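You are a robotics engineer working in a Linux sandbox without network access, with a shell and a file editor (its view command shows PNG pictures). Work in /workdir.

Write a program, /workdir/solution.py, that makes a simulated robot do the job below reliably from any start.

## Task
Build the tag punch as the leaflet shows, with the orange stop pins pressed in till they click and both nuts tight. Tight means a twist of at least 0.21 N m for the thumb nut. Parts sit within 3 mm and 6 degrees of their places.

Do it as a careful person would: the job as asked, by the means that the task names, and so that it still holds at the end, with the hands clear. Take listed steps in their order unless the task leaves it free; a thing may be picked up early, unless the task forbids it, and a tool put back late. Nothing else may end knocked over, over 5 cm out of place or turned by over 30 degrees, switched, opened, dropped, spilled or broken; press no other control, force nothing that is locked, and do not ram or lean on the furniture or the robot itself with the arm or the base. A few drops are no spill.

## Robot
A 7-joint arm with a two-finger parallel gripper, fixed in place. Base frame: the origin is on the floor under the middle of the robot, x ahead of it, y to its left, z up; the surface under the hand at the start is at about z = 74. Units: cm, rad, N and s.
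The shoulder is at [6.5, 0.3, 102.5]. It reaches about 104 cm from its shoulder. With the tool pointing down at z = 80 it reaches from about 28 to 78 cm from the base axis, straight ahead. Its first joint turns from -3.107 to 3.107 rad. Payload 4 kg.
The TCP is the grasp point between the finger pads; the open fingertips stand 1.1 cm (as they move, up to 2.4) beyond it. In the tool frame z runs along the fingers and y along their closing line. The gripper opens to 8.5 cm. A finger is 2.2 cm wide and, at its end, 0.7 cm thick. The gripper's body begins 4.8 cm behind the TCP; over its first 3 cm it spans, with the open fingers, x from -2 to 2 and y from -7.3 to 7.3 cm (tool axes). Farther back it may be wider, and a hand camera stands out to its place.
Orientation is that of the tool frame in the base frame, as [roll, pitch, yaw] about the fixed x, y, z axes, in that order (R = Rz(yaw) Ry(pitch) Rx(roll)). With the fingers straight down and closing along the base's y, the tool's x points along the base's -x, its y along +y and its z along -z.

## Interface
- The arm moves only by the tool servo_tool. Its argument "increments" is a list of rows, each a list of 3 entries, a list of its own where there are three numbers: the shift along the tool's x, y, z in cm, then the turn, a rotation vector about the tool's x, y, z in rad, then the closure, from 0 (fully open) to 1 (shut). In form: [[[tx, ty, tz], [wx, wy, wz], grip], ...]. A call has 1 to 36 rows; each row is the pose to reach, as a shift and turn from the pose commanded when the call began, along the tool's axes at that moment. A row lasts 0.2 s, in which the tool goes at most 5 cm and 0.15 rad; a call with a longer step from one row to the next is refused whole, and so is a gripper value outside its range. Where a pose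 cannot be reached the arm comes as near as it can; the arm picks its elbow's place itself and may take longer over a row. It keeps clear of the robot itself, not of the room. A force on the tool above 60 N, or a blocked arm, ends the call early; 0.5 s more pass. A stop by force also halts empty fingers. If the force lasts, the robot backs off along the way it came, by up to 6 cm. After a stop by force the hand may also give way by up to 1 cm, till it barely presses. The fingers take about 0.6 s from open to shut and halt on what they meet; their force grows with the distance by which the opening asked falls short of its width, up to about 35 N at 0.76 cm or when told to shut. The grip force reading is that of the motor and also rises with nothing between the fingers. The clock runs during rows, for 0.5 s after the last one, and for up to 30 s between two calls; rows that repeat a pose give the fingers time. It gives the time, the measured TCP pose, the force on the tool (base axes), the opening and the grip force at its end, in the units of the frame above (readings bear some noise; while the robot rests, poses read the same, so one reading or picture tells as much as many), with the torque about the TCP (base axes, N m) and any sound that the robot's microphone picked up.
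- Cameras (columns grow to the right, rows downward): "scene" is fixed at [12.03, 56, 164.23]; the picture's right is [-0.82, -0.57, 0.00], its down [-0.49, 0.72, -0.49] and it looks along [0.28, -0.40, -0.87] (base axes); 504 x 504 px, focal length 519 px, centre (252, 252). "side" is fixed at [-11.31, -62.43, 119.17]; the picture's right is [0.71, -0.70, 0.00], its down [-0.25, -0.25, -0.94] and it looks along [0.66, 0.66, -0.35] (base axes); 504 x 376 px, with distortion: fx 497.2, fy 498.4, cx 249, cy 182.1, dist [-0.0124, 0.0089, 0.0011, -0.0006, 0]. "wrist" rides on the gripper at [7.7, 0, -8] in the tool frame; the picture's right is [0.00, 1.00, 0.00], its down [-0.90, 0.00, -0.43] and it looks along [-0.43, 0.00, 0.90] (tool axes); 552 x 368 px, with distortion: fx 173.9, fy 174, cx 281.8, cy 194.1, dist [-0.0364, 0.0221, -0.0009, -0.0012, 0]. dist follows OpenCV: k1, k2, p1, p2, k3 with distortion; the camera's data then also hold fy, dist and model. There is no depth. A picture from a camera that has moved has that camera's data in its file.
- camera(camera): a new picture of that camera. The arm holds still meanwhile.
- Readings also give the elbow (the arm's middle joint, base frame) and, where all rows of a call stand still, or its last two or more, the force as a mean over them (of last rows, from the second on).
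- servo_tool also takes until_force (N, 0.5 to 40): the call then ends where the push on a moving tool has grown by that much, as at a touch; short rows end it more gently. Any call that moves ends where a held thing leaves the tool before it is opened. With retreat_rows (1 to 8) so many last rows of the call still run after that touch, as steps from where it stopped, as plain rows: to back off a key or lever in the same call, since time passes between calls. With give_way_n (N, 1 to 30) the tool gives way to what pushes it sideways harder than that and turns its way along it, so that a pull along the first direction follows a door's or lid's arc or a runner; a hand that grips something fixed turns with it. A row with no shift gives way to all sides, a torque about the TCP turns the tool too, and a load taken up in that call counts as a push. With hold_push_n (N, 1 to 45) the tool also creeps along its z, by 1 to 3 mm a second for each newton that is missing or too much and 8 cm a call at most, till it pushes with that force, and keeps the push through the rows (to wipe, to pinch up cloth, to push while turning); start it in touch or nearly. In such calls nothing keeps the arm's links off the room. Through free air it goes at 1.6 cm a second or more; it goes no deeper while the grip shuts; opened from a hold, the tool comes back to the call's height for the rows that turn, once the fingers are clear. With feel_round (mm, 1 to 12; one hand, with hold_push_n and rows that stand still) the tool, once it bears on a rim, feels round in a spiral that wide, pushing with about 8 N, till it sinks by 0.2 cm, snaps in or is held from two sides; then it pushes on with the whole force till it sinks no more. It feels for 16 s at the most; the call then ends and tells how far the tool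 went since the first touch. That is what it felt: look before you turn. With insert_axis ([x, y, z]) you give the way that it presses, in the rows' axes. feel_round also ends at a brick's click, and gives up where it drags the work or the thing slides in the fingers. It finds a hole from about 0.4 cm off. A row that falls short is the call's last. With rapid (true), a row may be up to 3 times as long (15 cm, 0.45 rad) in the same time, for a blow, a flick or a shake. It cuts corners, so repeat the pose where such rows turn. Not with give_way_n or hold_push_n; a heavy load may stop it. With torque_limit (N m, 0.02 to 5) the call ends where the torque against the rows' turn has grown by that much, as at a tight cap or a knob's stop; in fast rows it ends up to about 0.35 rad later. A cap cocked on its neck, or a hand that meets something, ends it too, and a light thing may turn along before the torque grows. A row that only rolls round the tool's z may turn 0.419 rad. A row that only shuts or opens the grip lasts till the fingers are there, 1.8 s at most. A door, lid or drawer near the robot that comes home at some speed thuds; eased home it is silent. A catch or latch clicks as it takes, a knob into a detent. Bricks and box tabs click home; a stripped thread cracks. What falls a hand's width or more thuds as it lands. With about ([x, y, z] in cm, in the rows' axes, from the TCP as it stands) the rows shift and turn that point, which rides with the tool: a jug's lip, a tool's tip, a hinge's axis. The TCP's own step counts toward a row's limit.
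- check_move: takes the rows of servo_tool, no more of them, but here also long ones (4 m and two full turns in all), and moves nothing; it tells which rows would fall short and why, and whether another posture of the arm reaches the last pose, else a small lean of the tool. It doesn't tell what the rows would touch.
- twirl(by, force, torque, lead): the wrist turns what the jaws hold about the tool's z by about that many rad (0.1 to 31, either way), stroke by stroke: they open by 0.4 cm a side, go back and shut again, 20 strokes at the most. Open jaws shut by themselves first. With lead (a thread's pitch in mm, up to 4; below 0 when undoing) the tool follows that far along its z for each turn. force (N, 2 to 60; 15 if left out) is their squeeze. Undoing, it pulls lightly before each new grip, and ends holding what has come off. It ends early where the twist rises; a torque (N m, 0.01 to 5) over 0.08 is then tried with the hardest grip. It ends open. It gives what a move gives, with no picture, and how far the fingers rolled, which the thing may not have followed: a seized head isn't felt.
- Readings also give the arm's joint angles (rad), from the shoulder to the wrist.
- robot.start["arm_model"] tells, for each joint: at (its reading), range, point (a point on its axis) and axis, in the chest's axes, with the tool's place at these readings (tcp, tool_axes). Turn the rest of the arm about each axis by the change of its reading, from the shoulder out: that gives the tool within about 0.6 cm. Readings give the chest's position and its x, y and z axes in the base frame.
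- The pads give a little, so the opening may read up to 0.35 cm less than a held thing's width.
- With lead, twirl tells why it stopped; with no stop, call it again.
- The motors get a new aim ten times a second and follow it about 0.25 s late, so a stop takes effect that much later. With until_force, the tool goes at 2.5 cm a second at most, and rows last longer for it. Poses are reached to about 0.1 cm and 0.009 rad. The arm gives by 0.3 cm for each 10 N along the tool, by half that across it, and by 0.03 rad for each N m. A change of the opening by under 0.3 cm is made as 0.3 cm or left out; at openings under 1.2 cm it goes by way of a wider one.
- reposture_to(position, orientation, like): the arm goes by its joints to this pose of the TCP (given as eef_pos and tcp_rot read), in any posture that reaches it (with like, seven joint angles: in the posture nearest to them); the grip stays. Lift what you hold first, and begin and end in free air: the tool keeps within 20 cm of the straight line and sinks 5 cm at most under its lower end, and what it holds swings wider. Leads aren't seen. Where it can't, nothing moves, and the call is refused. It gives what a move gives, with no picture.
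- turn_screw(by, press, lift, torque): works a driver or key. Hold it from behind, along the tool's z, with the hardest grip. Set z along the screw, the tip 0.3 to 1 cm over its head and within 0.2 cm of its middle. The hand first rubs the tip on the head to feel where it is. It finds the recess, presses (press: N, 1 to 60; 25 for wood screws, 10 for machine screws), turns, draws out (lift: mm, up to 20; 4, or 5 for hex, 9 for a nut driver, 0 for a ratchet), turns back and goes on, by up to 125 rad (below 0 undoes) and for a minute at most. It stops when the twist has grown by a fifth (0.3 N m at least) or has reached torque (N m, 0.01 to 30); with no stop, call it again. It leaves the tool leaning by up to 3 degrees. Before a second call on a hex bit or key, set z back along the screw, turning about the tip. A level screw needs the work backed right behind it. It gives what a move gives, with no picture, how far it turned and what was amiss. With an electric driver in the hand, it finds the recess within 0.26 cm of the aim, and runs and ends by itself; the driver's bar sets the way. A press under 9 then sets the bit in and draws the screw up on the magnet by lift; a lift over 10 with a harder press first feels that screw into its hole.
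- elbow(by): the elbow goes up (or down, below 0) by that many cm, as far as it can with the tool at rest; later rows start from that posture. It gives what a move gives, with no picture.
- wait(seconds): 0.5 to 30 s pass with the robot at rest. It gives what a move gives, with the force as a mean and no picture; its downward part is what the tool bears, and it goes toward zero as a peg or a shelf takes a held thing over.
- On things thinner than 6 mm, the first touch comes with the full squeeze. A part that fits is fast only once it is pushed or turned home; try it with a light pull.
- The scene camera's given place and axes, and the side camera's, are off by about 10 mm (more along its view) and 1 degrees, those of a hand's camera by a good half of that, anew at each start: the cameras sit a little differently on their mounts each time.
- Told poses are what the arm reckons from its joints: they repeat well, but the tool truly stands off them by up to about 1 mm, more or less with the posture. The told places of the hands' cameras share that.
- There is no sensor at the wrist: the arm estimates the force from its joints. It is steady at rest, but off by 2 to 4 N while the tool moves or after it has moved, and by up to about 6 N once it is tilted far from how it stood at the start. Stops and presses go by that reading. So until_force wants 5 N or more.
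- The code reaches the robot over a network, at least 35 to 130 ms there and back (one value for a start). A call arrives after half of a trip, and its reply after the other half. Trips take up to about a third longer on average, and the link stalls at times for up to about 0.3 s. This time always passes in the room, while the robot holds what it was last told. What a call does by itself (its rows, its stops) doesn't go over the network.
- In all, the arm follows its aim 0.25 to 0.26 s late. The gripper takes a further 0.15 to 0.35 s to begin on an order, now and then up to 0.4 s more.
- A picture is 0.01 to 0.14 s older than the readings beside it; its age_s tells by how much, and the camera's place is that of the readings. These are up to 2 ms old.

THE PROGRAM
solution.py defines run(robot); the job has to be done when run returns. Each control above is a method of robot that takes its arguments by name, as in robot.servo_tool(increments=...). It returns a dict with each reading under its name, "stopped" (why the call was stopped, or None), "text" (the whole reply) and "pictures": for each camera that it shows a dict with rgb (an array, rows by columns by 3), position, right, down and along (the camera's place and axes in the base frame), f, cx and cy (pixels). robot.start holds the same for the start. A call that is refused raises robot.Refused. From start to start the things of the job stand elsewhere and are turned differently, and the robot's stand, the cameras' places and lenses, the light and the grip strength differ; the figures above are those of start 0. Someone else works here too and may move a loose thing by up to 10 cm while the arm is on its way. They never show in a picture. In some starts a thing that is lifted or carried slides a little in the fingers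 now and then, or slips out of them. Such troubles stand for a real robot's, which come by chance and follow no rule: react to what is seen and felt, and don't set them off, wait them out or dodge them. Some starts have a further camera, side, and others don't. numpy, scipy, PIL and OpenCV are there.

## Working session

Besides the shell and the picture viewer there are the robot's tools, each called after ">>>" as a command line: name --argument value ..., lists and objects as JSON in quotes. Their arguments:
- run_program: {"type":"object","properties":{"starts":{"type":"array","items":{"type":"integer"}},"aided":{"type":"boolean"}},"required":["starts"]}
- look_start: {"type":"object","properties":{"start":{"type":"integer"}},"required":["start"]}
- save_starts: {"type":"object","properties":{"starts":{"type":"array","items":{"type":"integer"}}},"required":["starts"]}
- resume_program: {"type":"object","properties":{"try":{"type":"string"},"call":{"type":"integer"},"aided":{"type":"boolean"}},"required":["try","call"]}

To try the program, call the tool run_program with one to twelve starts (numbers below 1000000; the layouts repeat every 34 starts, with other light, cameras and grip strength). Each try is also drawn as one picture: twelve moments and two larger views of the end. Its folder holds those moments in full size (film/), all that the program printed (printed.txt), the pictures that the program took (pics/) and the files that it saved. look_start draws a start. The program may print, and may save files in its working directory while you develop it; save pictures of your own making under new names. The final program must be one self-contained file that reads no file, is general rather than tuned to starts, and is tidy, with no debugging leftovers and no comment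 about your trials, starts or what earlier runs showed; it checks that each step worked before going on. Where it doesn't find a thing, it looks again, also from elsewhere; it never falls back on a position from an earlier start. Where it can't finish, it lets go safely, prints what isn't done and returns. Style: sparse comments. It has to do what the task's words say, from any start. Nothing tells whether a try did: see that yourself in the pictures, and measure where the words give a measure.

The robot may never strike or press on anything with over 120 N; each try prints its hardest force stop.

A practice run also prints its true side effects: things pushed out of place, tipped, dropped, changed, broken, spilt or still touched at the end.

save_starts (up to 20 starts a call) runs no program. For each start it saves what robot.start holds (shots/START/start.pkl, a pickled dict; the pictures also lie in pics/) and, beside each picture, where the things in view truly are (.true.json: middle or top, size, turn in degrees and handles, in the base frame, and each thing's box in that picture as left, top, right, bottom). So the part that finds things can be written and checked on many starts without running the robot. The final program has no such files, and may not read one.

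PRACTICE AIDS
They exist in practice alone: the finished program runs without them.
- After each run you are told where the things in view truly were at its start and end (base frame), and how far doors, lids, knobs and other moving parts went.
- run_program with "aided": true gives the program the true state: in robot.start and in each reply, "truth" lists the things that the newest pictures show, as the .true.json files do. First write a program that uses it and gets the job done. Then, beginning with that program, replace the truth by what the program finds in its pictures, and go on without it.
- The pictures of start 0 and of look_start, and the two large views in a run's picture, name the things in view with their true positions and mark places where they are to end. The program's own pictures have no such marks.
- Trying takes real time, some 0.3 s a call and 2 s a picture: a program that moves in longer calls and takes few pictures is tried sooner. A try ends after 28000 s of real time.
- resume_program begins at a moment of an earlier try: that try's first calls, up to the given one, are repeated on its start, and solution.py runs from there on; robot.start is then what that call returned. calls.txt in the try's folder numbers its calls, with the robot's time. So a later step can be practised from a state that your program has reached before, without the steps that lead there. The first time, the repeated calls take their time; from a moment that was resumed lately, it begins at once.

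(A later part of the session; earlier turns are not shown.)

>>> run_program --starts '[1,2,3,4]'

```text
start 1: the program ran to its end; ended at 753 s after 585 calls; force stops 0; side effects: none; picture: runs/037_start1/film.png
truly, at the start (base frame, cm): punch base middle [35.4, 39.0, 80.1], turned -45.0 degrees; die plate middle [8.9, 55.1, 75.6], turned 43.0 degrees; stripper plate middle [54.9, 13.5, 75.6], turned 69.0 degrees; punch plate middle [3.5, 60.8, 75.6], turned 43.0 degrees; head plate middle [65.3, 8.6, 75.7], turned -94.0 degrees; die button middle [34.6, 11.8, 74.9], turned 154.0 degrees; hole punch middle [30.3, 28.4, 76.4], turned -148.0 degrees; die button middle [38.3, 24.5, 74.9], turned 82.0 degrees; hole punch middle [16.5, 33.7, 76.4], turned -113.0 degrees; die button middle [45.0, 46.9, 74.9], turned -75.0 degrees; hole punch middle [63.2, 33.6, 76.4], turned 31.0 degrees; spacer collar middle [35.1, 21.5, 74.4], turned 107.0 degrees; rubber spring middle [39.4, 47.5, 75.2], turned 32.0 degrees; washer middle [30.7, 58.3, 75.3], turned -58.0 degrees; spacer collar middle [28.2, 22.6, 74.4], turned 117.0 degrees; rubber spring middle [25.0, 66.2, 75.2], turned 149.0 degrees
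truly, at the end (base frame, cm): punch base middle [35.4, 39.0, 80.1], turned -45.0 degrees; die plate middle [8.9, 55.1, 75.6], turned 43.0 degrees; stripper plate middle [54.9, 13.5, 75.6], turned 69.0 degrees; punch plate middle [3.5, 60.8, 75.6], turned 43.0 degrees; head plate middle [65.3, 8.6, 75.7], turned -94.0 degrees; die button middle [34.6, 11.8, 74.9], turned 154.0 degrees; hole punch middle [15.0, 48.1, 74.5], turned -96.0 degrees; die button middle [38.3, 24.5, 74.9], turned 82.0 degrees; hole punch middle [18.2, 35.7, 74.5], turned -85.0 degrees; die button middle [45.0, 46.9, 74.9], turned -75.0 degrees; hole punch middle [63.8, 29.0, 76.4], turned 29.0 degrees; spacer collar middle [35.1, 21.5, 74.4], turned 107.0 degrees; rubber spring middle [39.4, 47.5, 75.2], turned 32.0 degrees; washer middle [30.7, 58.3, 75.3], turned -58.0 degrees; spacer collar middle [28.2, 22.6, 74.4], turned 117.0 degrees; rubber spring middle [25.0, 66.2, 75.2], turned 149.0 degrees
{'nchA': '2/2', 'nchB': '3/3', 'nchC': '1/2', 'nchD': '1/2', 'pinA': '3/3', 'pinB': '2/2', 'pinC': '3/3', 'pinD': '4/4'}

start 2: the program ran to its end; ended at 554 s after 418 calls; force stops 0; side effects: none; picture: runs/037_start2/film.png
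truly, at the start (base frame, cm): punch base middle [26.0, 36.5, 80.1], turned -44.0 degrees; die plate middle [17.4, 50.6, 75.6], turned 47.0 degrees; stripper plate middle [54.1, 15.2, 75.6], turned 45.0 degrees; punch plate middle [11.7, 56.0, 75.6], turned 47.0 degrees; head plate middle [51.6, 4.7, 75.5], turned -133.0 degrees; die button middle [50.5, 34.6, 74.9], turned 153.0 degrees; hole punch middle [64.5, 23.5, 76.4], turned 173.0 degrees; die button middle [23.6, 26.2, 74.9], turned -140.0 degrees; hole punch middle [33.9, 13.5, 76.4], turned -86.0 degrees; die button middle [41.6, 5.1, 74.9], turned -92.0 degrees; hole punch middle [36.3, 47.9, 76.4], turned 123.0 degrees; spacer collar middle [27.7, 72.4, 74.4], turned -170.0 degrees; rubber spring middle [12.5, 36.6, 75.2], turned 125.0 degrees; washer middle [28.7, 58.2, 75.3], turned -46.0 degrees; spacer collar middle [39.0, 21.5, 74.4], turned -129.0 degrees; rubber spring middle [17.5, 30.7, 75.2], turned 159.0 degrees
truly, at the end (base frame, cm): punch base middle [26.0, 36.5, 80.1], turned -44.0 degrees; die plate middle [17.4, 50.6, 75.6], turned 47.0 degrees; stripper plate middle [54.1, 15.2, 75.6], turned 45.0 degrees; punch plate middle [11.7, 56.0, 75.6], turned 47.0 degrees; head plate middle [51.6, 4.7, 75.5], turned -133.0 degrees; die button middle [50.5, 34.6, 74.9], turned 153.0 degrees; hole punch middle [66.8, -0.8, 74.5], turned 175.0 degrees; die button middle [23.6, 26.2, 74.9], turned -140.0 degrees; hole punch middle [69.5, 4.2, 74.5], turned -92.0 degrees; die button middle [41.6, 5.1, 74.9], turned -92.0 degrees; hole punch middle [30.3, 43.6, 74.5], turned 136.0 degrees; spacer collar middle [27.7, 72.4, 74.4], turned -170.0 degrees; rubber spring middle [12.5, 36.6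, 75.2], turned 125.0 degrees; washer middle [28.7, 58.2, 75.3], turned -46.0 degrees; spacer collar middle [39.0, 21.5, 74.4], turned -129.0 degrees; rubber spring middle [17.5, 30.7, 75.2], turned 159.0 degrees
{'nchA': '0/1', 'nchD': '0/1', 'pinA': '4/4', 'pinB': '3/3', 'pinC': '2/2', 'pinD': '3/3'}

start 3: the program ran to its end; ended at 773 s after 652 calls; force stops 0; side effects: none; picture: runs/037_start3/film.png
truly, at the start (base frame, cm): punch base middle [44.9, 43.2, 80.1], turned 123.0 degrees; die plate middle [24.2, 58.3, 75.6], turned 56.0 degrees; stripper plate middle [59.3, 21.4, 75.6], turned 39.0 degrees; punch plate middle [17.8, 62.6, 75.6], turned 56.0 degrees; head plate middle [64.0, 8.6, 75.4], turned 15.0 degrees; die button middle [24.6, 38.0, 74.9], turned -133.0 degrees; hole punch middle [34.6, 37.2, 76.4], turned -57.0 degrees; die button middle [20.7, 41.9, 74.9], turned -149.0 degrees; hole punch middle [40.9, 32.8, 76.4], turned 119.0 degrees; die button middle [51.5, 56.0, 74.9], turned -163.0 degrees; hole punch middle [42.5, 23.4, 76.4], turned -116.0 degrees; spacer collar middle [47.4, 59.8, 74.4], turned 76.0 degrees; rubber spring middle [27.3, 49.3, 75.2], turned -141.0 degrees; washer middle [33.1, 71.5, 75.3], turned -45.0 degrees; spacer collar middle [32.3, 34.3, 74.4], turned 39.0 degrees; rubber spring middle [31.7, 80.1, 75.2], turned 127.0 degrees
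truly, at the end (base frame, cm): punch base middle [44.9, 43.2, 80.1], turned 123.0 degrees; die plate middle [24.2, 58.3, 75.6], turned 56.0 degrees; stripper plate middle [59.3, 21.4, 75.6], turned 39.0 degrees; punch plate middle [17.8, 62.6, 75.6], turned 56.0 degrees; head plate middle [64.0, 8.6, 75.4], turned 15.0 degrees; die button middle [24.6, 38.0, 74.9], turned -133.0 degrees; hole punch middle [31.2, 54.6, 74.5], turned -40.0 degrees; die button middle [20.7, 41.9, 74.9], turned -149.0 degrees; hole punch middle [39.0, 34.0, 76.4], turned 121.0 degrees; die button middle [51.5, 56.0, 74.9], turned -163.0 degrees; hole punch middle [66.9, -0.7, 74.5], turned -91.0 degrees; spacer collar middle [47.4, 59.8, 74.4], turned 76.0 degrees; rubber spring middle [27.3, 49.3, 75.2], turned -141.0 degrees; washer middle [33.1, 71.5, 75.3], turned -45.0 degrees; spacer collar middle [32.3, 34.3, 74.4], turned 39.0 degrees; rubber spring middle [31.7, 80.1, 75.2], turned 127.0 degrees
{'nchA': '3/3', 'nchB': '3/4', 'nchC': '3/3', 'nchD': '1/2', 'pinA': '3/3', 'pinB': '2/2', 'pinC': '3/3', 'pinD': '4/4'}

start 4: the program ran to its end; ended at 627 s after 474 calls; force stops 0; side effects: none; picture: runs/037_start4/film.png
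truly, at the start (base frame, cm): punch base middle [42.4, 43.0, 80.1], turned 76.0 degrees; die plate middle [18.6, 57.1, 75.6], turned 50.0 degrees; stripper plate middle [60.1, 11.9, 75.6], turned 51.0 degrees; punch plate middle [12.6, 62.1, 75.6], turned 50.0 degrees; head plate middle [66.9, 0.1, 75.2], turned 74.0 degrees; die button middle [25.8, 39.7, 74.9], turned 134.0 degrees; hole punch middle [80.7, 25.4, 76.4], turned 77.0 degrees; die button middle [46.9, 26.4, 74.9], turned -43.0 degrees; hole punch middle [27.5, 33.8, 76.4], turned 124.0 degrees; die button middle [31.0, 30.5, 74.9], turned 36.0 degrees; hole punch middle [63.7, 28.7, 76.4], turned 149.0 degrees; spacer collar middle [28.1, 25.5, 74.4], turned 159.0 degrees; rubber spring middle [37.2, 73.5, 75.2], turned -75.0 degrees; washer middle [35.1, 63.9, 75.3], turned -68.0 degrees; spacer collar middle [21.6, 34.4, 74.4], turned 83.0 degrees; rubber spring middle [27.8, 67.7, 75.2], turned 34.0 degrees
truly, at the end (base frame, cm): punch base middle [42.4, 43.0, 80.1], turned 76.0 degrees; die plate middle [18.6, 57.1, 75.6], turned 50.0 degrees; stripper plate middle [60.1, 11.9, 75.6], turned 51.0 degrees; punch plate middle [12.6, 62.1, 75.6], turned 50.0 degrees; head plate middle [66.9, 0.1, 75.2], turned 74.0 degrees; die button middle [25.8, 39.7, 74.9], turned 134.0 degrees; hole punch middle [63.8, 35.1, 74.5], turned 131.0 degrees; die button middle [46.9, 26.4, 74.9], turned -43.0 degrees; hole punch middle [32.6, 42.3, 74.5], turned 81.0 degrees; die button middle [31.0, 30.5, 74.9], turned 36.0 degrees; hole punch middle [53.3, 27.9, 74.5], turned -168.0 degrees; spacer collar middle [28.1, 25.5, 74.4], turned 159.0 degrees; rubber spring middle [37.2, 73.5, 75.2], turned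 -75.0 degrees; washer middle [35.1, 63.9, 75.3], turned -68.0 degrees; spacer collar middle [21.6, 34.4, 74.4], turned 83.0 degrees; rubber spring middle [27.8, 67.7, 75.2], turned 34.0 degrees
{'nchA': '0/1', 'nchB': '1/1', 'nchC': '0/1', 'nchD': '1/2', 'pinA': '3/3', 'pinB': '4/4', 'pinC': '3/3', 'pinD': '2/2'}
```

```bash
cd /workdir; ls; wc -l src/*; cat build.py
```

```text
__pycache__
bak
build.py
dev.py
dev_collect.py
dev_drag.py
dev_drops.py
dev_fail.py
dev_quick.py
dev_stand.py
e1.py
e10.py
e11.py
e12.py
e13.py
e14.py
e2.py
e3.py
e4.py
e5.py
e6.py
e7.py
e8.py
e9.py
ed.py
g1.py
g2.py
g3.py
lg.py
lg2.py
mont.py
p_base.pkl
pic.py
pics
pp.py
replay.py
rp.py
runs
shots
sn.py
solution.py
src
st.py
start0
t1.py
t10.py
t11.py
t12.py
t13.py
t14.py
t15.py
t16.py
t17.py
t18.py
t19.py
t2.py
t20.py
t21.py
t22.py
t23.py
t3.py
t30.py
t31.py
t32.py
t33.py
t34.py
t35.py
t36.py
t37.py
t38.py
t39.py
t4.py
t40.py
t41.py
t42.py
t43.py
t44.py
t45.py
t46.py
t47.py
t48.py
t49.py
t5.py
t50.py
t51.py
t52.py
t53.py
t54.py
t55.py
t56.py
t57.py
t58.py
t59.py
t6.py
t60.py
t61.py
t62.py
t63.py
t64.py
t65.py
t66.py
t67.py
t68.py
t69.py
t7.py
t70.py
t71.py
t72.py
t73.py
t74.py
t75.py
t8.py
t9.py
tp.py
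truth.py
v
x1.py
xe.py
xlib.py
xt.py
xv.py
  189 src/10_geometry.py
  174 src/15_parts.py
  166 src/20_arm.py
  174 src/30_vision.py
  158 src/40_plan.py
  312 src/45_bench.py
   32 src/50_room.py
  189 src/55_grips.py
  519 src/60_job.py
 1913 total
import glob,sys
mode=sys.argv[1] if len(sys.argv)>1 else ''
s=''.join(open(f).read() for f in sorted(glob.glob('/workdir/src/[1-8]*.py')))
if mode=='final': s=''.join(l for l in s.splitlines(True) if not l.rstrip().endswith('#D'))
else: s+=open('/workdir/dev.py').read()+(open(f'/workdir/dev_{mode}.py').read() if mode else '')
compile(s,'solution.py','exec'); open('/workdir/solution.py','w').write(s); print(mode or 'dev',len(s.splitlines()),'lines')
```

```bash
cd /workdir; cat src/60_job.py
```

```text
# ---------------------------------------------------------------- the job

class Job:
    def __init__(self, robot):
        self.robot = robot
        self.arm = Arm(robot)
        self.camera = Camera(robot, self.arm)
        self.bench = Bench()
        self.planner = Planner(self.arm, self.bench)
        self.todo = list(SEATS)
        self.held = None
        self.taken_at = None  # the hand's pose when it took that part
        self.doubt = None  # the kind of part that was last not where it should be, and where that was
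        self.misses = []  # the places of such doubts since a part was last fitted
        self.rolled = {}  # how far each nut has been turned
        self.views = []  # the last survey's pictures, till a part is taken
        self.surveys = 0

    # ---- getting about

    def load(self, hand=Pose()):
        return [solid.placed(hand) for solid in self.held.solids] if self.held else []

    def safe_height(self, hand):
        """The height of the TCP at which fingers and load pass over the studs."""
        return TABLE + STUD_TOP + 1.5 + hand.p[2] - lowest(self.load() + finger_solids(0), hand)

    def travel(self, goal):
        arm, obstacles = self.arm, self.bench.obstacles()
        for extra in (0, 5, 10, 15, 20):
            up, down = (arm.shaft(pose, self.safe_height(pose) + extra) for pose in (arm.aim, goal))
            arc = arm.arc(up[-1], down[-1])
            if obstacles.least_room(arc, arm.opening, self.load(), 1.0) >= 1.0:
                break
        arrived = arm.run(up + up[-1:] + arc + down[::-1])
        self.check_hold()
        if not arrived:
            raise Setback("the arm stopped on its way", goal)

    def shift_to(self, goal):
        """Goes straight to a pose close by, or else over the top."""
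        arm = self.arm
        hands = between(arm.aim, goal, 1.0)
        if (len(hands) < 13 and abs(arm.twist(goal) - arm.joints[6]) < 2
                and self.bench.obstacles().least_room(hands, arm.opening, enough=AMPLE) >= AMPLE):
            arm.move(goal)
        else:
            self.travel(goal)

    def rise(self, z):
        self.arm.run(self.arm.shaft(self.arm.aim, z))

    def straighten(self):
        """Takes the arm back to its elbow-up posture if it has strayed from it."""
        arm = self.arm
        if arm.joints[1] > -0.1 and abs(arm.joints[2]) < 0.8 and abs(arm.joints[4]) < 2.2 and abs(arm.joints[6]) < 2.95:
            return
        note("unwind", arm.joints)  #D
        self.rise(110)
        azimuth = arm.polar(arm.aim.p)[0]
        for azimuth, radius in ((azimuth, 42), (azimuth, 50), (0.3, 42), (0.3, 50)):
            try:
                return arm.unwind(Pose(arm.point(azimuth, radius, 110), hand_axes(azimuth)))
            except self.robot.Refused:
                continue

    # ---- looking about

    def survey(self):
        """Sweeps the table with the hand camera, each time from somewhat other places; gives close pictures of the base."""
        arm = self.arm
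        self.rise(108)
        self.straighten()
        azimuths = np.radians([-45, -12, 21, 54, 87]) + (0, 0.2, -0.15)[self.surveys % 3]
        if arm.polar(arm.aim.p)[0] > 0.4:
            azimuths = azimuths[::-1]
        self.surveys += 1
        self.views = []
        for radius, lean, sweep in ((42, 0, azimuths), (56, 0.45, azimuths[::-1])):
            for azimuth in sweep:
                arm.run(arm.arc(arm.aim, Pose(arm.point(azimuth, radius, 108), hand_axes(azimuth, lean))))
                self.views.append(self.camera.look())
        first = self.bench.base is None
        self.bench.lay_out(self.views)
        # Close pictures of the base from several sides also settle how the camera sits on the hand.
        close = self.look_round(self.bench.base.middle, 16.5)
        self.bench.refit_base(self.views + close, calibrate=first)
        note("mount", self.camera.mount.p, turn_of(self.camera.mount.R))  #D
        return close

    def look_round(self, place, height):
        """Pictures of a place from four sides."""
        arm, obstacles, views = self.arm, self.bench.obstacles(), []
        for twist in np.copysign(1, arm.joints[6]) * np.array([2.2, 0.75, -0.75, -2.2]) + (0.3, 0, -0.3)[self.surveys % 3]:
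            heading = arm.polar(place)[0] + twist
            hands = [arm.drawn_in(Pose((*place[:2], TABLE + z), hand_axes(heading)).moved(-2 * flat(heading)))
                     for z in (height, 16.5, 24)]
            hand = next((hand for hand in hands if arm.reaches(hand) and obstacles.room(hand, arm.opening) > 1.5), None)
            if hand:
                self.shift_to(hand)
                views.append(self.camera.look())
        return views

    def missed(self, thing):
        """How often a part has been sought in vain just here: it may be something else that looks alike."""
        return sum(np.linalg.norm(thing.middle - place) < 1.5 for place in self.misses)

    def round_up(self, kind):
        """Searches for the parts of a kind if one has gone astray or none is known."""
        bench, near = self.bench, self.bench.base.middle
        wanted = sum(seat.kind is kind for seat in self.todo)

        def known():
            return [thing for thing in bench.loose if thing.kind is kind]

        def lacking():
            return sum(self.missed(thing) < 2 for thing in known()) < wanted

        places = []
        if self.doubt and self.doubt[0] is kind:
            near = self.doubt[1]
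            places = sorted((thing.middle for thing in known()), key=lambda place: apart(place, near)) + [near]
            bench.loose = [thing for thing in bench.loose if thing.kind is not kind]
        self.doubt = None
        if not known() and not self.views:
            self.recover()
        if known():
            return
        self.arm.jaws(8.5)
        visited = []
        for place in places + bench.leads(kind, self.views, near):
            if lacking() and len(visited) < 8 and all(apart(place, other) > 4 for other in visited):
                visited.append(place)
                note("\n  search at", place.round(1), "#%d" % len(_tape))  #D
                views = self.look_round(place, 9)
                while len(views) > 1 and lacking() and bench.make_out(kind, views, place):
                    pass
        if not known():
            self.doubt = kind, near
            raise Setback(f"a {kind.name} is nowhere to be seen")

    # ---- taking a part

    def fetch(self, seat):
        """Takes a part for this seat. If it lies awkwardly, it or its neighbour is first moved elsewhere."""
        kind = seat.kind
        for _ in range(5):
            self.round_up(kind)
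            self.straighten()
            things = sorted((thing for thing in self.bench.loose if thing.kind is kind),
                            key=lambda thing: 30 * self.missed(thing) + apart(thing.middle, self.bench.base.middle))
            for thing in things:
                grip = self.planner.to_seat(thing, seat)
                if grip:
                    return self.take(thing, grip)
            if not (any(map(self.put_aside, things + self.bench.crowding(things))) or self.drag(things[0])):
                break
        self.doubt = kind, things[0].middle
        raise Setback(f"no {kind.name} lies where the fingers can take it")

    def put_aside(self, thing):
        """Moves a part to a bare place, if there is a grip for that."""
        grip = self.planner.to_table(thing, False) or (thing.fallen and self.planner.to_table(thing, True))
        if grip:
            self.take(thing, grip)
            self.set_down(grip.hold)
        return bool(grip)

    def drag(self, thing):
        """Draws a part out of a corner with the shut fingertips, if there is room for that."""
        arm, way = self.arm, self.planner.way_out(thing)
        if way:
            hand, shift = way
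            note("\n  drag", thing.middle.round(1), shift.round(1), "tilt %.1f" % hand.tilt, end=" ")  #D
            self.doubt = thing.kind, thing.middle + shift / 2
            arm.jaws(0)
            self.travel(hand.raised(4))
            arm.move(hand.raised(1.2), step=1)
            self.touch_down(hand.p[2] - 0.5)
            arm.ease(arm.aim.moved(shift), limit=6)
            arm.line(arm.aim.raised(3), step=0.8)
            self.withdraw()
        return bool(way)

    def take(self, thing, grip):
        arm, kind, width = self.arm, thing.kind, thing.kind.across(grip.hold)
        self.doubt, views = (kind, thing.middle), []

        def look_again():
            views.append(self.camera.look())
            if not self.bench.refit(thing, views):
                raise Setback(f"the {kind.name} is not where it was seen")

        note("at", thing.pose.p.round(1), "lean %.1f/%.1f along %.1f gap %.2f twist %.1f" % (grip.hand(thing.pose).tilt, np.arcsin(grip.hold.R[0, 2]), grip.hold.inverse().at((0, 0, finger_reach(kind.width)))[0], (grip.opening - width) / 2, arm.twist(grip.hand(thing.pose))), end=" ")  #D
        arm.jaws(grip.opening)
        self.travel(arm.drawn_in(grip.hand(thing.pose).raised(9)))
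        look_again()
        closing = grip.hand(thing.pose).R[:, 1]
        off = (1.2 + (kind.width if thing.fallen else kind.height - kind.grip)) * unit(UP - closing * closing[2])
        arm.move(grip.hand(thing.pose).moved(off), step=1.5)
        look_again()
        grasp = grip.hand(thing.pose)
        arm.move(grasp.moved(off))
        if not arm.ease(grasp):
            if np.linalg.norm(arm.pose.p - grasp.p) > 0.3:
                raise Setback(f"the fingers met something on the way to the {kind.name}", grasp)
            arm.line(arm.aim.raised(0.1))
        views += [self.camera.look()] * 2
        if slid_along(kind, thing.pose, views[-1], self.bench.screens(thing.middle, thing)):
            raise Setback(f"the {kind.name} is not where it was seen")
        self.bench.refit(thing, views)
        arm.jaws(width - kind.squeeze)
        if not -0.6 < arm.opening - width < 0.25:
            arm.jaws(grip.opening)
            raise Setback(f"the fingers did not get the {kind.name}", grasp)
        x, _, z = arm.pose.local(thing.middle)
        self.held = Thing(kind, Pose((x, grip.hold.at(kind.centre)[1], z), grip.hold.R) * Pose(-kind.centre))
        self.bench.loose.remove(thing)
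        self.doubt, self.views, self.taken_at = None, [], arm.pose
        note("open", arm.opening, "held", (self.held.pose.p - grip.hold.p).round(2))  #D
        holes = self.bench.posts_through(thing)
        if holes:
            self.draw_off(np.mean(holes, 0))
        arm.line(arm.aim.raised(4), step=0.6)
        self.check_hold()

    def draw_off(self, pivot):
        """Draws the held part off the posts. It is levelled first, since it would jam aslant."""
        arm = self.arm
        axis = (arm.pose * self.held.pose).R[:, 2]
        note("draw off", axis.round(2), end=" ")  #D
        arm.line(Pose(pivot, turn(np.cross(axis, UP))) * Pose(-pivot) * arm.aim, rest=1, touching=True)
        if not arm.ease(arm.aim.raised(TABLE + STUD_TOP + 1 - pivot[2])):
            raise Setback(f"the {self.held.kind.name} sticks on the posts")

    def check_hold(self):
        arm = self.arm
        if not self.held:
            return
        if arm.reply["stopped"]:
            arm.read(self.robot.wait(seconds=1))
        if arm.opening < self.held.kind.across(self.held.pose) - 0.75 or arm.reply["gripper_force"] < 3:
            kind, self.held = self.held.kind, None
            self.doubt = kind, arm.pose.p
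            raise Setback(f"the {kind.name} slipped out of the fingers")

    def measure_hold(self, view, margin=0.2):
        """Corrects the held part's pose in the hand. It counts as slid or swung where that fits better by margin."""
        kind, others, expected = self.held.kind, self.bench.screens(view.hand.p), view.hand * self.held.pose
        expected = slid_along(kind, expected, view, others) or expected
        pose, support = fit(kind, expected, [view], [0.15, 0.15, 0.005, 0.02, 0.02, 0.02], others, pivot=kind.centre)
        slack = [0.04, 0.1, 0.3, 0.02, 0.1, 0.02]
        slid = max((fit(kind, guess, [view], slack, others, reaches, kind.centre) for guess, reaches in
                    ((align(kind, expected, [view], (0, 0, 0.9), others), (2, 1.5, 1.5)), (expected, WIDE))),
                   key=lambda entry: entry[1])
        note("hold[%.2f %s %s | %.2f %s %.2f]" % (support, expected.local(pose.p).round(2), turn_of(expected.R.T @ pose.R).round(3), slid[1], expected.local(slid[0].p).round(2), turn_of(expected.R.T @ slid[0].R)[1]), end=" ")  #D
        if slid[1] > max(support + margin, 0.6):
            pose = slid[0]
            note("SLID", end=" ")  #D
        elif kind.round and not (kind is PUNCH and angle_between(pose, expected) > 0.03):
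            pose = Pose(pose.p, expected.R)
        self.held.pose = view.hand.inverse() * pose
        snap(view, kind, view.hand * self.held.pose, others)  #D

    def set_down(self, hold):
        """Sets the held part down on a bare place, upright if the hold allows, or else back where it was."""
        arm, kind = self.arm, self.held.kind
        pose = (self.planner.way_down(kind, hold, arm.pose.p)
                or (kind.round and self.planner.way_down(kind, hold, arm.pose.p, lying=True))
                or self.taken_at * self.held.pose)
        note("\n  set down at", pose.p.round(1), "tilt %.1f twist %.1f" % (pose.tilt, arm.twist(pose * self.held.pose.inverse())), end=" ")  #D
        self.travel((pose * self.held.pose.inverse()).raised(4))
        if pose.tilt < 0.1:
            self.measure_hold(self.camera.look())
        hand = pose * self.held.pose.inverse()
        arm.move(hand.raised(1.2), step=1)
        self.touch_down(hand.p[2] - 1)
        self.release()
        if pose.tilt < 0.1:
            self.bench.loose.append(Thing(kind, pose))
        else:
            place = pose.at(kind.centre)
            arm.jaws(8.5)
            if not self.bench.make_out(kind, self.look_round(place, 9), place):
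                self.doubt = kind, place

    def touch_down(self, floor):
        """Lowers the hand till it bears lightly on something, at most to the height floor."""
        arm = self.arm
        idle = arm.force[2]
        arm.ease(arm.aim.raised(min(floor + 1.4 - arm.aim.p[2], -0.1)))
        while arm.force[2] - idle < 4.5 and arm.aim.p[2] > floor:
            if not arm.line(arm.aim.raised(-0.15), touching=True):
                break
        note("down %.2f F%s" % (arm.pose.p[2] - floor - 1, arm.force.round()))  #D
        self.check_hold()

    def release(self):
        arm = self.arm
        arm.relax()
        arm.jaws(self.held.kind.across(self.held.pose) + 0.8)
        self.held = None
        arm.move(arm.aim.raised(2.5), step=0.8)

    # ---- fitting it

    def place(self, seat):
        kind, self.arm.clicked = seat.kind, False
        if not self.insert(seat, False):
            note("\n  AGAIN", end=" ")  #D
            self.withdraw()
            if not (self.held and self.insert(seat, True)):
                raise Setback(f"the {kind.name} did not go in")
        self.release()
        if not self.bench.filled(seat, [self.camera.look()]):
            self.doubt = kind, self.arm.pose.p
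            raise Setback(f"the {kind.name} is not seen in its seat")

    def insert(self, seat, again):
        """Lines the held part up and lowers it; tells whether it went in. A second attempt feels about more widely."""
        arm, bench, kind = self.arm, self.bench, seat.kind
        spin = self.planner.way_in(seat, self.held.pose, kind.width + 0.8)
        if spin is None:
            raise Setback(f"there is no room to bring the {kind.name} in")

        def hand(z):
            return bench.base.pose * seat.pose(z, spin) * self.held.pose.inverse()

        note("  spin %.2f twist %.1f" % (spin, arm.twist(hand(0))), end=" ")  #D
        over = seat.gates[0] + 3.5 if seat.gates[0] == BASE_TOP else STUD_TOP + 1.5
        ready = hand(over)
        if seat.gates[0] > BASE_TOP:
            obstacles, side = bench.obstacles(), bench.base.pose.R[:, 1]
            sides = sorted((side, -side), key=lambda way: way @ ready.R[:, 0], reverse=again)
            ready = next((pose for pose in (ready.moved(7 * way) for way in sides)
                          if arm.reaches(pose) and obstacles.room(pose, arm.opening, self.load()) > 1.0), ready)
        self.travel(arm.drawn_in(ready))
        view, planned = self.camera.look(), self.held.pose
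        self.measure_hold(view, 0.05 if again else 0.2)
        if np.linalg.norm(self.held.pose.p - planned.p) > 1.2:
            return False
        bench.refit_base([view], self.load(view.hand))
        arm.move(arm.drawn_in(hand(over)))
        arm.move(hand(seat.gates[0] + 0.6), step=1.2, rest=1)
        if seat.gates[0] == BASE_TOP:
            view = self.camera.look()
            bench.refit_base([view], self.load(view.hand))
        stops = [gate + 0.3 for gate in seat.gates[1:]] + [seat.z + seat.drop]
        return all(self.thread(seat, hand, gate, stop, 36 if again and gate == seat.gates[0] else 12)
                   for gate, stop in zip(seat.gates, stops))

    def thread(self, seat, hand, gate, stop, pecks):
        """Pecks about till the held part passes the height gate, then lowers it to stop; tells whether it got there."""
        arm, kind = self.arm, seat.kind

        def depth():
            return gate - self.bench.base.pose.local((arm.pose * self.held.pose).p)[2]

        for k in range(pecks):
            offset = 0.6 * seat.catch * np.sqrt(k) * flat(2.4 * k)
            arm.line(hand(gate + 0.3).moved(offset), step=0.3, rest=1)
            arm.line(hand(gate - 0.3).moved(offset), step=0.15, touching=True)
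            if kind is PIN:
                idle = arm.force
                for most in (8, min(24, 0.6 * arm.reply["gripper_force"])):
                    arm.press(hand(gate).p + offset, idle, most, hand(stop).p[2])
                    if depth() < 0.09:
                        break
            self.check_hold()
            note("(%.1f %.1f %.1f F%.0f)" % (*(10 * (hand(gate) * self.held.pose).local((arm.pose * self.held.pose).p)), arm.force[2]), end="")  #D
            if kind is PIN:
                if arm.clicked or depth() > 0.22:
                    return True
            elif depth() > 0.13:
                arrived = arm.ease(hand(stop).moved(offset), limit=10, step=0.3 if gate - stop < 1.5 else 0.5)
                note("->%.2f F%s" % (gate - depth(), arm.force.round()), end=" ")  #D
                if arrived or depth() > 0.6:
                    self.held.pose = self.held.pose.moved(-offset @ arm.pose.R)
                    return arrived or (gate == seat.gates[-1] and kind is not BUTTON)
            arm.line(hand(gate + 0.3).moved(offset), step=0.3, touching=True)
        return False

    def over_seat(self, seat, z, opening):
        """The upright hand with its fingertips at the height z over a seat."""
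        hold = Pose((z - seat.z - seat.drop + finger_reach(opening)) * UP, hand_axes(0)).inverse()
        spin = self.planner.way_in(seat, hold, opening + 0.8)
        if spin is None:
            raise Setback(f"there is no room over the {seat.kind.name}")
        return self.bench.base.pose * seat.pose(seat.z + seat.drop, spin) * hold.inverse()

    def finish(self, seat):
        """Books a part that is seen in its seat; a pin that has not clicked yet is pressed home first."""
        if seat.kind is PIN and not self.arm.clicked:
            self.press_home(seat)
        self.doubt, self.arm.clicked = None, False
        self.todo.remove(seat)
        self.bench.fitted.append(Thing(seat.kind, seat.pose(seat.z)))

    def press_home(self, seat):
        """Presses a pin with the shut fingertips till it clicks."""
        arm = self.arm
        home = self.over_seat(seat, seat.z + PIN.height, 0)
        arm.move(arm.aim.raised(1))
        arm.jaws(0)
        self.shift_to(home.raised(1.5))
        for _ in range(3):
            arm.move(home.raised(0.8), step=0.4, rest=1)
            arm.press(home.p, arm.force, 51, home.p[2] - 0.3)
            done = arm.clicked or arm.pose.p[2] < home.p[2] + 0.12
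            arm.line(home.raised(2), step=0.5)
            if done:
                return
        raise Setback("the stop pin did not click")

    # ---- the nuts

    def turn_nut(self, seat):
        """Gives a nut up to two turns; tells whether it was tight already."""
        arm, rolled = self.arm, self.rolled.get(seat, 0.0)
        self.straighten()
        arm.jaws(NUT.width + 1.0)
        z = max(NUT_TIGHT, seat.z - rolled * LEAD / (2 * np.pi))
        self.shift_to(self.over_seat(seat, z + NUT.grip, NUT.width).raised(2.5))
        view = self.camera.look()
        self.bench.refit_base([view])
        seen = self.bench.sighted(seat, [view], z)
        grasp = self.over_seat(seat, z + NUT.grip, NUT.width)
        arm.move(grasp.raised(2.5), rest=1)
        if not arm.ease(grasp):
            raise Setback("the fingers met something on the way to the thumb nut", grasp)
        turned, tight = arm.twirl(12)
        self.rolled[seat] = rolled + turned
        note("twirl(%.1f z%.2f %s)" % (rolled + turned, arm.pose.p[2] - grasp.p[2] + z, arm.reply["stopped"]), np.round(arm.joints, 1))  #D
        if tight and rolled + turned < 22 and seen and seen > NUT_TIGHT + 0.3:
            self.rolled[seat] = max(0.0, rolled + turned - arm.twirl(-4)[0])
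            tight = False
        arm.jaws(NUT.width + 1.0)
        arm.move(arm.aim.raised(3.5), step=0.8)
        return tight and turned < 1.5

    def tighten(self):
        """Turns the nuts by turns, so that the head plate stays level, till neither gives any more."""
        firm = 0
        for seat in SEATS[-2:] * 9:
            firm = firm + 1 if self.turn_nut(seat) else 0
            if firm == 2:
                return
        raise Setback("the thumb nuts do not come tight")

    # ---- keeping on

    def withdraw(self):
        """Lifts the hand clear. A part that sticks on the way is left where it is."""
        arm = self.arm
        arm.aim = arm.pose
        top = self.safe_height(arm.pose)
        if self.held and apart(arm.pose.p, self.bench.base.middle) < 12 and arm.pose.p[2] < top - 1:
            if not arm.ease(arm.aim.raised(top - 1 - arm.aim.p[2]), limit=12) and arm.pose.p[2] < top - 2:
                self.doubt = self.held.kind, arm.pose.p
                self.release()
        self.rise(top)
        self.check_hold()

    def recover(self):
        """Gets the hand clear and finds everything anew. A part that got away may have dropped into its seat."""
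        self.withdraw()
        if self.held:
            self.straighten()
            self.set_down(self.held.pose)
        close, self.arm.clicked = self.survey(), False
        if self.doubt:
            for seat in [seat for seat in self.todo if seat.kind is self.doubt[0]]:
                if self.bench.filled(seat, close):
                    self.finish(seat)
        self.bench.take_stock(self.views, [seat.kind for seat in self.todo])

    def build(self):
        """Fits the parts in order and tightens the nuts; gives what is not done."""
        troubled, failures = True, 0
        while failures < 10:
            try:
                if troubled:
                    note("\nrecover t%.0f #%d" % (self.arm.reply["t"], len(_tape)), end=" ")  #D
                    self.recover()
                    troubled = False
                note("\n%s t%.0f #%d" % (self.todo[0].kind.name if self.todo else "tighten", self.arm.reply["t"], len(_tape)), end=" ")  #D
                if not self.todo:
                    self.tighten()
                    return []
                seat = self.todo[0]
                self.fetch(seat)
                self.place(seat)
                self.finish(seat)
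                failures, self.misses, self.planner.shunned = 0, [], []
            except (Setback, self.robot.Refused) as setback:
                print(f"Setback: {setback}.")
                note("\n  SETBACK #%d" % len(_tape), setback, extra(self.arm.reply))  #D
                troubled, failures = True, failures + (1 if self.todo else 3)
                self.misses += [self.doubt[1]] if self.doubt else []
                self.planner.shunned += filter(None, [getattr(setback, "hand", None)])
        return [seat.kind.name for seat in self.todo] + ["tightening the nuts"]

    def leave(self):
        try:
            if self.held:
                self.touch_down(TABLE)
                self.release()
        except Setback as setback:
            print(f"Setback: {setback}.")
        self.rise(104)


def run(robot):
    job = Job(robot)
    undone = job.build()
    job.leave()
    print("Not done: " + ", ".join(undone) if undone else "The tag punch is built.")
```

```bash
cd /workdir; cat dev_stand.py; cat src/20_arm.py; cat dev.py
```

```text
_variant = ['A']
def _release(self):
    arm, v, w = self.arm, _variant[0], self.held.kind.across(self.held.pose)
    if v in 'AB': arm.relax()
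    if v in 'BD':
        arm.jaws(w + 0.2); arm.read(self.robot.wait(seconds=1)); note('op', arm.opening, end=' ')
    arm.jaws(w + 0.8)
    if v in 'CD': arm.relax()
    self.held = None
    arm.move(arm.aim.raised(2.5), step=0.8)
Job.release = _release
def _run(robot):
    job = Job(robot); job.recover(); b = job.bench; out = {}
    n = int(abs(np.sum(robot.start["pictures"]["scene"]["position"])) * 10)
    for thing in [t for t in b.loose if t.kind in (PUNCH, PIN)]:
        kind, last = thing.kind, None
        for k in range(7):
            try:
                job.straighten()
                grip = job.planner.grip(thing, seating_holds(kind), lambda hold: 1)
                if not grip: break
                note('\n' + kind.name, end=' ')
                try: job.take(thing, grip)
                except Setback as e:
                    if last and 'not where' in str(e): out.setdefault(kind.name[-3:] + last, []).append(0); note('RESULT', last, 'FELL')
                    raise
                if last: out.setdefault(kind.name[-3:] + last, []).append(1); note('RESULT', last, 'stood')
                n += 1; last = _variant[0] = VARIANTS[n % len(VARIANTS)]
                job.set_down(grip.hold); thing = b.loose[-1]
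            except Setback as e:
                note('SETBACK', e); job.withdraw(); break
    print({k: '%d/%d' % (sum(v), len(v)) for k, v in sorted(out.items())})
VARIANTS = 'ABCD'


# ---------------------------------------------------------------- the arm

class Arm:
    """Moves the tool in base coordinates and keeps the arm in its elbow-up posture."""
    UPPER, FORE, HAND = 42.08, 31.43, 30.95
    MOST_TWIST = 2.75

    def __init__(self, robot):
        self.robot = robot
        self.shoulder = np.array(robot.start["chest position"]) + [*robot.start["arm_model"]["point"][0][:2], 0]
        self.clicked = False
        self.read(robot.start)
        self.aim = self.pose
        self.closure = float(np.clip(1 - self.opening / 8.5, 0, 1))

    def read(self, reply):
        self.reply = reply
        self.pose = Pose(reply["eef_pos"], Rotation.from_euler("xyz", reply["tcp_rot"]).as_matrix())
        self.opening = reply["opening"]
        self.force = np.array(reply["wrist_force"])
        self.joints = reply["joint angles"]
        self.clicked |= any(line.startswith("heard") and ("snap" in line or "click" in line)
                            for line in reply["text"].lower().splitlines())

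    def polar(self, p):
        d = np.asarray(p)[:2] - self.shoulder[:2]
        return float(np.arctan2(d[1], d[0])), float(np.hypot(*d))

    def point(self, azimuth, radius, z):
        return np.array([*(self.shoulder + radius * flat(azimuth))[:2], z])

    def twist(self, pose):
        return wrap(pose.yaw - self.polar(pose.p)[0])

    def stretch(self, pose):
        return float(np.linalg.norm(pose.p - self.HAND * pose.R[:, 2] - self.shoulder))

    def reaches(self, pose):
        if not (25.2 < self.stretch(pose) < 72.3 and abs(self.twist(pose)) < self.MOST_TWIST - min(pose.tilt, 0.7)):
            return False
        if pose.tilt < 0.35:
            return True
        roll, bend, twist = self.posture(pose)[4:]
        return abs(roll) < 1.9 and 0.25 < bend < 1.9 and abs(twist) < 2.6

    def drawn_in(self, pose):
        """The pose, shifted toward or away from the shoulder till the arm reaches it."""
        outward = flat(self.polar(pose.p)[0])
        for _ in range(80):
            stretch = self.stretch(pose)
            if 25.2 < stretch < 72.3:
                break
            pose = pose.moved(outward * (0.5 if stretch < 50 else -0.5))
        return pose

    def posture(self, pose):
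        """The joint angles for a pose, with the elbow right above the line from shoulder to wrist."""
        wrist = pose.p - self.HAND * pose.R[:, 2]
        azimuth, radius = self.polar(wrist)
        d = np.clip(self.stretch(pose), 24.5, 73.4)
        elbow = np.arccos((d * d - self.UPPER ** 2 - self.FORE ** 2) / (2 * self.UPPER * self.FORE))
        shoulder = np.arctan2(radius, wrist[2] - self.shoulder[2]) - np.arcsin(self.FORE * np.sin(elbow) / d)
        hand = turn([0, -shoulder - elbow, 0]) @ turn(-azimuth * UP) @ pose.R
        return [azimuth, shoulder, 0.0, elbow, -np.arctan2(hand[1, 2], hand[0, 2]),
                np.arccos(np.clip(hand[2, 2], -1, 1)), np.arctan2(hand[2, 1], hand[2, 0])]

    def unwind(self, pose):
        self.read(self.robot.reposture_to(position=pose.p.tolist(), like=[float(q) for q in self.posture(pose)],
                                          orientation=Rotation.from_matrix(pose.R).as_euler("xyz").tolist()))
        self.aim = pose

    def follow(self, poses, touching=False, **options):
        """Runs one row per pose; tells whether the last one was reached."""
        while poses:
            rows = []
            for pose in poses[:36]:
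                spin = turn_of(self.aim.R.T @ pose.R)
                if np.linalg.norm(spin) > 2.8:
                    break
                rows.append([self.aim.local(pose.p).tolist(), spin.tolist(), self.closure])
            self.read(self.robot.servo_tool(increments=rows, **options))
            self.aim, poses = poses[len(rows) - 1], poses[len(rows):]
            miss, spin = self.pose.p - self.aim.p, turn_of(self.aim.R.T @ self.pose.R)
            if self.reply["stopped"] or "out of reach" in self.reply["text"]:
                self.aim = self.pose
                return False
            if not touching:
                # The commanded pose is not told, so its estimate is drawn toward the measured one.
                far = np.linalg.norm(miss) > 0.15 or np.linalg.norm(spin) > 0.012
                gain = 1.0 if far else 0.15
                self.aim = Pose(self.aim.p + gain * miss, self.aim.R @ turn(gain * spin))
                if np.linalg.norm(miss) > 1.0 or np.linalg.norm(spin) > 0.05:
                    return False
        return True

    def line(self, goal, step=2.5, rest=0, **options):
        return self.follow(between(self.aim, goal, step) + [goal] * rest, **options)

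    def move(self, goal, **options):
        if not self.line(goal, **options):
            raise Setback("the arm stopped short of its aim", goal)

    def ease(self, goal, limit=10, step=0.35):
        """Moves till the goal is reached or something resists; tells which. The force reading can stop it for nothing."""
        start, way = self.aim, unit(goal.p - self.aim.p)
        for _ in range(3):
            before = self.pose
            if not self.line(goal, step, touching=True, until_force=limit):
                self.aim = Pose(start.p + way * ((self.pose.p - start.p) @ way), goal.R)
            if (goal.p - self.pose.p) @ way < 0.15:
                return True
            if np.linalg.norm(self.pose.p - before.p) < 0.15:
                break
        return False

    def press(self, place, idle, most, floor):
        """Pushes down over place till a click, most above the idle force or the height floor. The arm bends aside under load."""
        while not self.clicked and self.force[2] - idle[2] < most and self.pose.p[2] > floor:
            x, y, _ = place - self.pose.p + 0.007 * (self.force - idle)
            if not self.line(self.aim.moved((x, y, -0.25)), step=0.1, touching=True) or self.aim.p[2] < floor - 3.4:
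                break
            note("<%.2f %.2f %.2f F%s>" % (*(self.pose.p - place), (self.force - idle).round()), end="")  #D

    def relax(self):
        """Takes the load off whatever the hand bears on."""
        self.line(Pose(self.pose.p, self.aim.R), step=0.5, touching=True)

    def shaft(self, pose, z):
        """Poses from this one up to the height z: straight up as far as the arm reaches, then inward."""
        n = int(np.ceil(max(z - pose.p[2], 0) / 2.5))
        return [pose] + [self.drawn_in(pose.raised((z - pose.p[2]) * k / n)) for k in range(1, n + 1)]

    def arc(self, start, goal):
        """Poses along an arc about the shoulder, the hand turning the way that the last joint allows."""
        def split(pose):
            return (np.array([*self.polar(pose.p), pose.p[2], self.twist(pose)]),
                    turn_of(hand_axes(pose.yaw).T @ pose.R))
        (a, lean_a), (b, lean_b) = split(start), split(goal)
        a[3] = self.joints[6] + wrap(a[3] - self.joints[6])
        d = b - a
        length = np.linalg.norm([d[0] * max(a[1], b[1]), d[1], d[2]])
        n = int(np.ceil(max(1, length / 3.5, (abs(d[0] + d[3]) + np.linalg.norm(lean_b - lean_a)) / 0.135)))
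        poses = []
        for k in np.arange(1, n + 1) / n:
            azimuth, radius, z, twist = a + d * k
            axes = hand_axes(azimuth + twist) @ turn(lean_a + (lean_b - lean_a) * k)
            poses.append(self.drawn_in(Pose(self.point(azimuth, radius, z), axes)))
        return poses

    def run(self, poses):
        rows = []
        for a, b in zip([self.aim] + poses, poses):
            rows += between(a, b, 4.0)
        return self.follow(rows)

    def twirl(self, by):
        """Turns a nut; gives how far, and whether the twist rose to tight."""
        self.read(self.robot.twirl(by=by, force=20, torque=0.3 if by > 0 else 0.45, lead=np.copysign(1.25, by)))
        self.aim = self.pose
        return abs(self.reply["fingers rolled"]), "torque asked" in (self.reply["stopped"] or "")

    def jaws(self, opening):
        self.closure = float(np.clip(1 - opening / 8.5, 0, 1))
        self.follow([self.aim], touching=True)

# ---- development harness
import pickle as _pickle, traceback as _tb, time as _time
np.set_printoptions(precision=3, suppress=True, linewidth=170)
View.image = property(lambda v: 255 * v.light ** (1 / 2.2))
_tf = open('tape.pkl', 'wb')
_log = open("log.txt", "w"); _snaps = []; _tape = []
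def note(*a, **k): print(*a, **k, file=_log, flush=True)
def extra(L):
    return [l[:200] for l in L['text'].split('\n') if l.split(':')[0] not in ('t','eef_pos','tcp_rot','wrist_force','ft_torque','opening','gripper_force','joint angles','elbow','chest position','chest axes') and not l.startswith('joints allow')]
def snap(view, kind, pose, others, size=150, pad=12):
    u = view.project(view.edges(kind, pose, others)[0])
    c = view.project(pose.at(kind.body.frame.p)[None])[0]
    r = int(max(20, np.abs(u - c).max() + pad if len(u) else 0)); S = size / (2 * r)
    M = np.array([[S, 0, size / 2 - S * c[0]], [0, S, size / 2 - S * c[1]]])
    im = cv2.warpAffine(np.clip(255 * (view.image[..., ::-1] / 255) ** .8, 0, 255).astype(np.uint8), M, (size, size), flags=cv2.INTER_CUBIC)
    for w in u @ M[:, :2].T + M[:, 2]:
        if 0 <= w.min() and w.max() < size - 1: im[int(round(w[1])), int(round(w[0]))] = (255, 0, 255)
    cv2.putText(im, str(getattr(view, 'n', '')), (2, 12), 0, .4, (0, 255, 255), 1); _snaps.append(im)
class _Tape:
    def __init__(s, robot): s._r = robot; s.start = robot.start; s.Refused = robot.Refused; s.n = 0; _pickle.dump(robot.start, _tf)
    def __getattr__(s, name):
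        def call(**k):
            inj = False
            if name == 'servo_tool' and _drop[0] is not None and len(k['increments']) > 1:
                rows = k['increments']
                if _drop[0] < len(rows):
                    n = _drop[0]; g = max(0, 1 - (_J[0].arm.opening + 1.6) / 8.5)
                    k = dict(increments=rows[:n] + [[a, b, g] for a, b, _ in (rows + rows[-1:] * 2)[n:n + 3]]); _drop[0] = None; inj = True
                else: _drop[0] -= len(rows)
            try: r = getattr(s._r, name)(**k)
            except s.Refused as e: _tape.append(0); _pickle.dump((name, k, e.args), _tf); note("REFUSED", name, e); raise
            if inj: r = dict(r); r['stopped'] = 'injected drop'; r['text'] += '\nleft: injected'; _J[0].arm.closure = g
            keep = dict(r); keep['pictures'] = {c: {**p, 'rgb': cv2.imencode('.png', np.asarray(p['rgb']))[1]} for c, p in r.get('pictures', {}).items()}
            _tape.append(0); _pickle.dump((name, k, keep), _tf); _tf.flush()
            if name != 'camera':
                x = [l for l in extra(r) if l.strip()]
                if any('heard' in l or 'reach' in l or 'left' in l for l in x) or (r['stopped'] and name != 'twirl' and 'until_force' not in k): note('{#%d' % len(_tape), *x, end='} ')
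            return r
        return call
_look = Camera.look
def _look2(self, *a):
    v = _look(self, *a); v.n = len(_tape); j = _J[0]; b = j.bench; P = lambda p: (p.p.copy(), p.R.copy())
    _states[v.n] = dict(mount=P(j.camera.mount), to_hand=P(j.camera.to_hand), base=b.base and P(b.base.pose), leaflet=b.leaflet and P(b.leaflet.pose), outline=b.outline, clutter=b.clutter, held=j.held and (j.held.kind.name, P(j.held.pose)), opening=j.arm.opening, fitted=[(t.kind.name, P(t.pose)) for t in b.fitted], loose=[(t.kind.name, P(t.pose)) for t in b.loose])
    return v
_states = {}; _J = [None]; _drop = [None]; _init = Job.__init__
def _init2(s, r): _J[0] = s; _init(s, r)
Job.__init__ = _init2
Camera.look = _look2
_run = run
def run(robot):
    t0 = _time.time()
    try: _run(_Tape(robot))
    except Exception: note(_tb.format_exc()); print(_tb.format_exc()[-400:])
    finally:
        note('\nEND real %.0f s, calls %d, MB %d' % (_time.time() - t0, len(_tape), __import__('resource').getrusage(0).ru_maxrss / 1024))
        _tf.close(); _pickle.dump(_snaps, open('snaps.pkl', 'wb')); _pickle.dump(_states, open('states.pkl', 'wb'))
_SIG = {0: [12.03, 56.0, 164.23], 1: [63.21, -36.69, 148.88], 2: [40.22, -23.82, 167.94], 3: [-2.1, 71.96, 163.16], 4: [-16.23, 34.62, 166.87], 5: [66.82, -35.15, 136.95], 6: [37.06, -34.59, 157.76], 7: [69.06, -11.52, 169.62], 8: [-75.62, 57.87, 155.75], 9: [49.82, -29.99, 153.52], 10: [-39.98, 51.31, 139.27], 11: [58.96, -40.76, 188.69], 12: [-35.85, 57.8, 156.79], 13: [62.16, -19.03, 152.54], 14: [11.9, -26.58, 219.37], 15: [25.57, -68.14, 160.15], 16: [10.45, -79.93, 193.23], 17: [15.83, 83.93, 136.41], 18: [50.54, -28.41, 144.36], 19: [55.36, -23.83, 165.42], 20: [57.87, -38.87, 149.35], 21: [-71.19, 60.13, 156.6], 22: [-42.28, 79.11, 176.92], 23: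 [-48.56, 51.77, 141.55], 24: [-25.79, 67.01, 157.24], 25: [-36.27, 60.91, 190.57], 26: [-34.83, 65.47, 152.12], 27: [74.1, -50.3, 180.91], 28: [-58.24, 65.25, 167.89], 29: [-19.95, 47.31, 146.68], 30: [-56.57, 74.63, 177.74], 31: [64.25, -39.31, 143.26], 32: [-52.23, 45.64, 160.31], 33: [-35.67, 63.49, 160.92]}
def start_of(robot): return min(_SIG, key=lambda s: np.abs(np.array(_SIG[s]) - robot.start["pictures"]["scene"]["position"]).sum())
```

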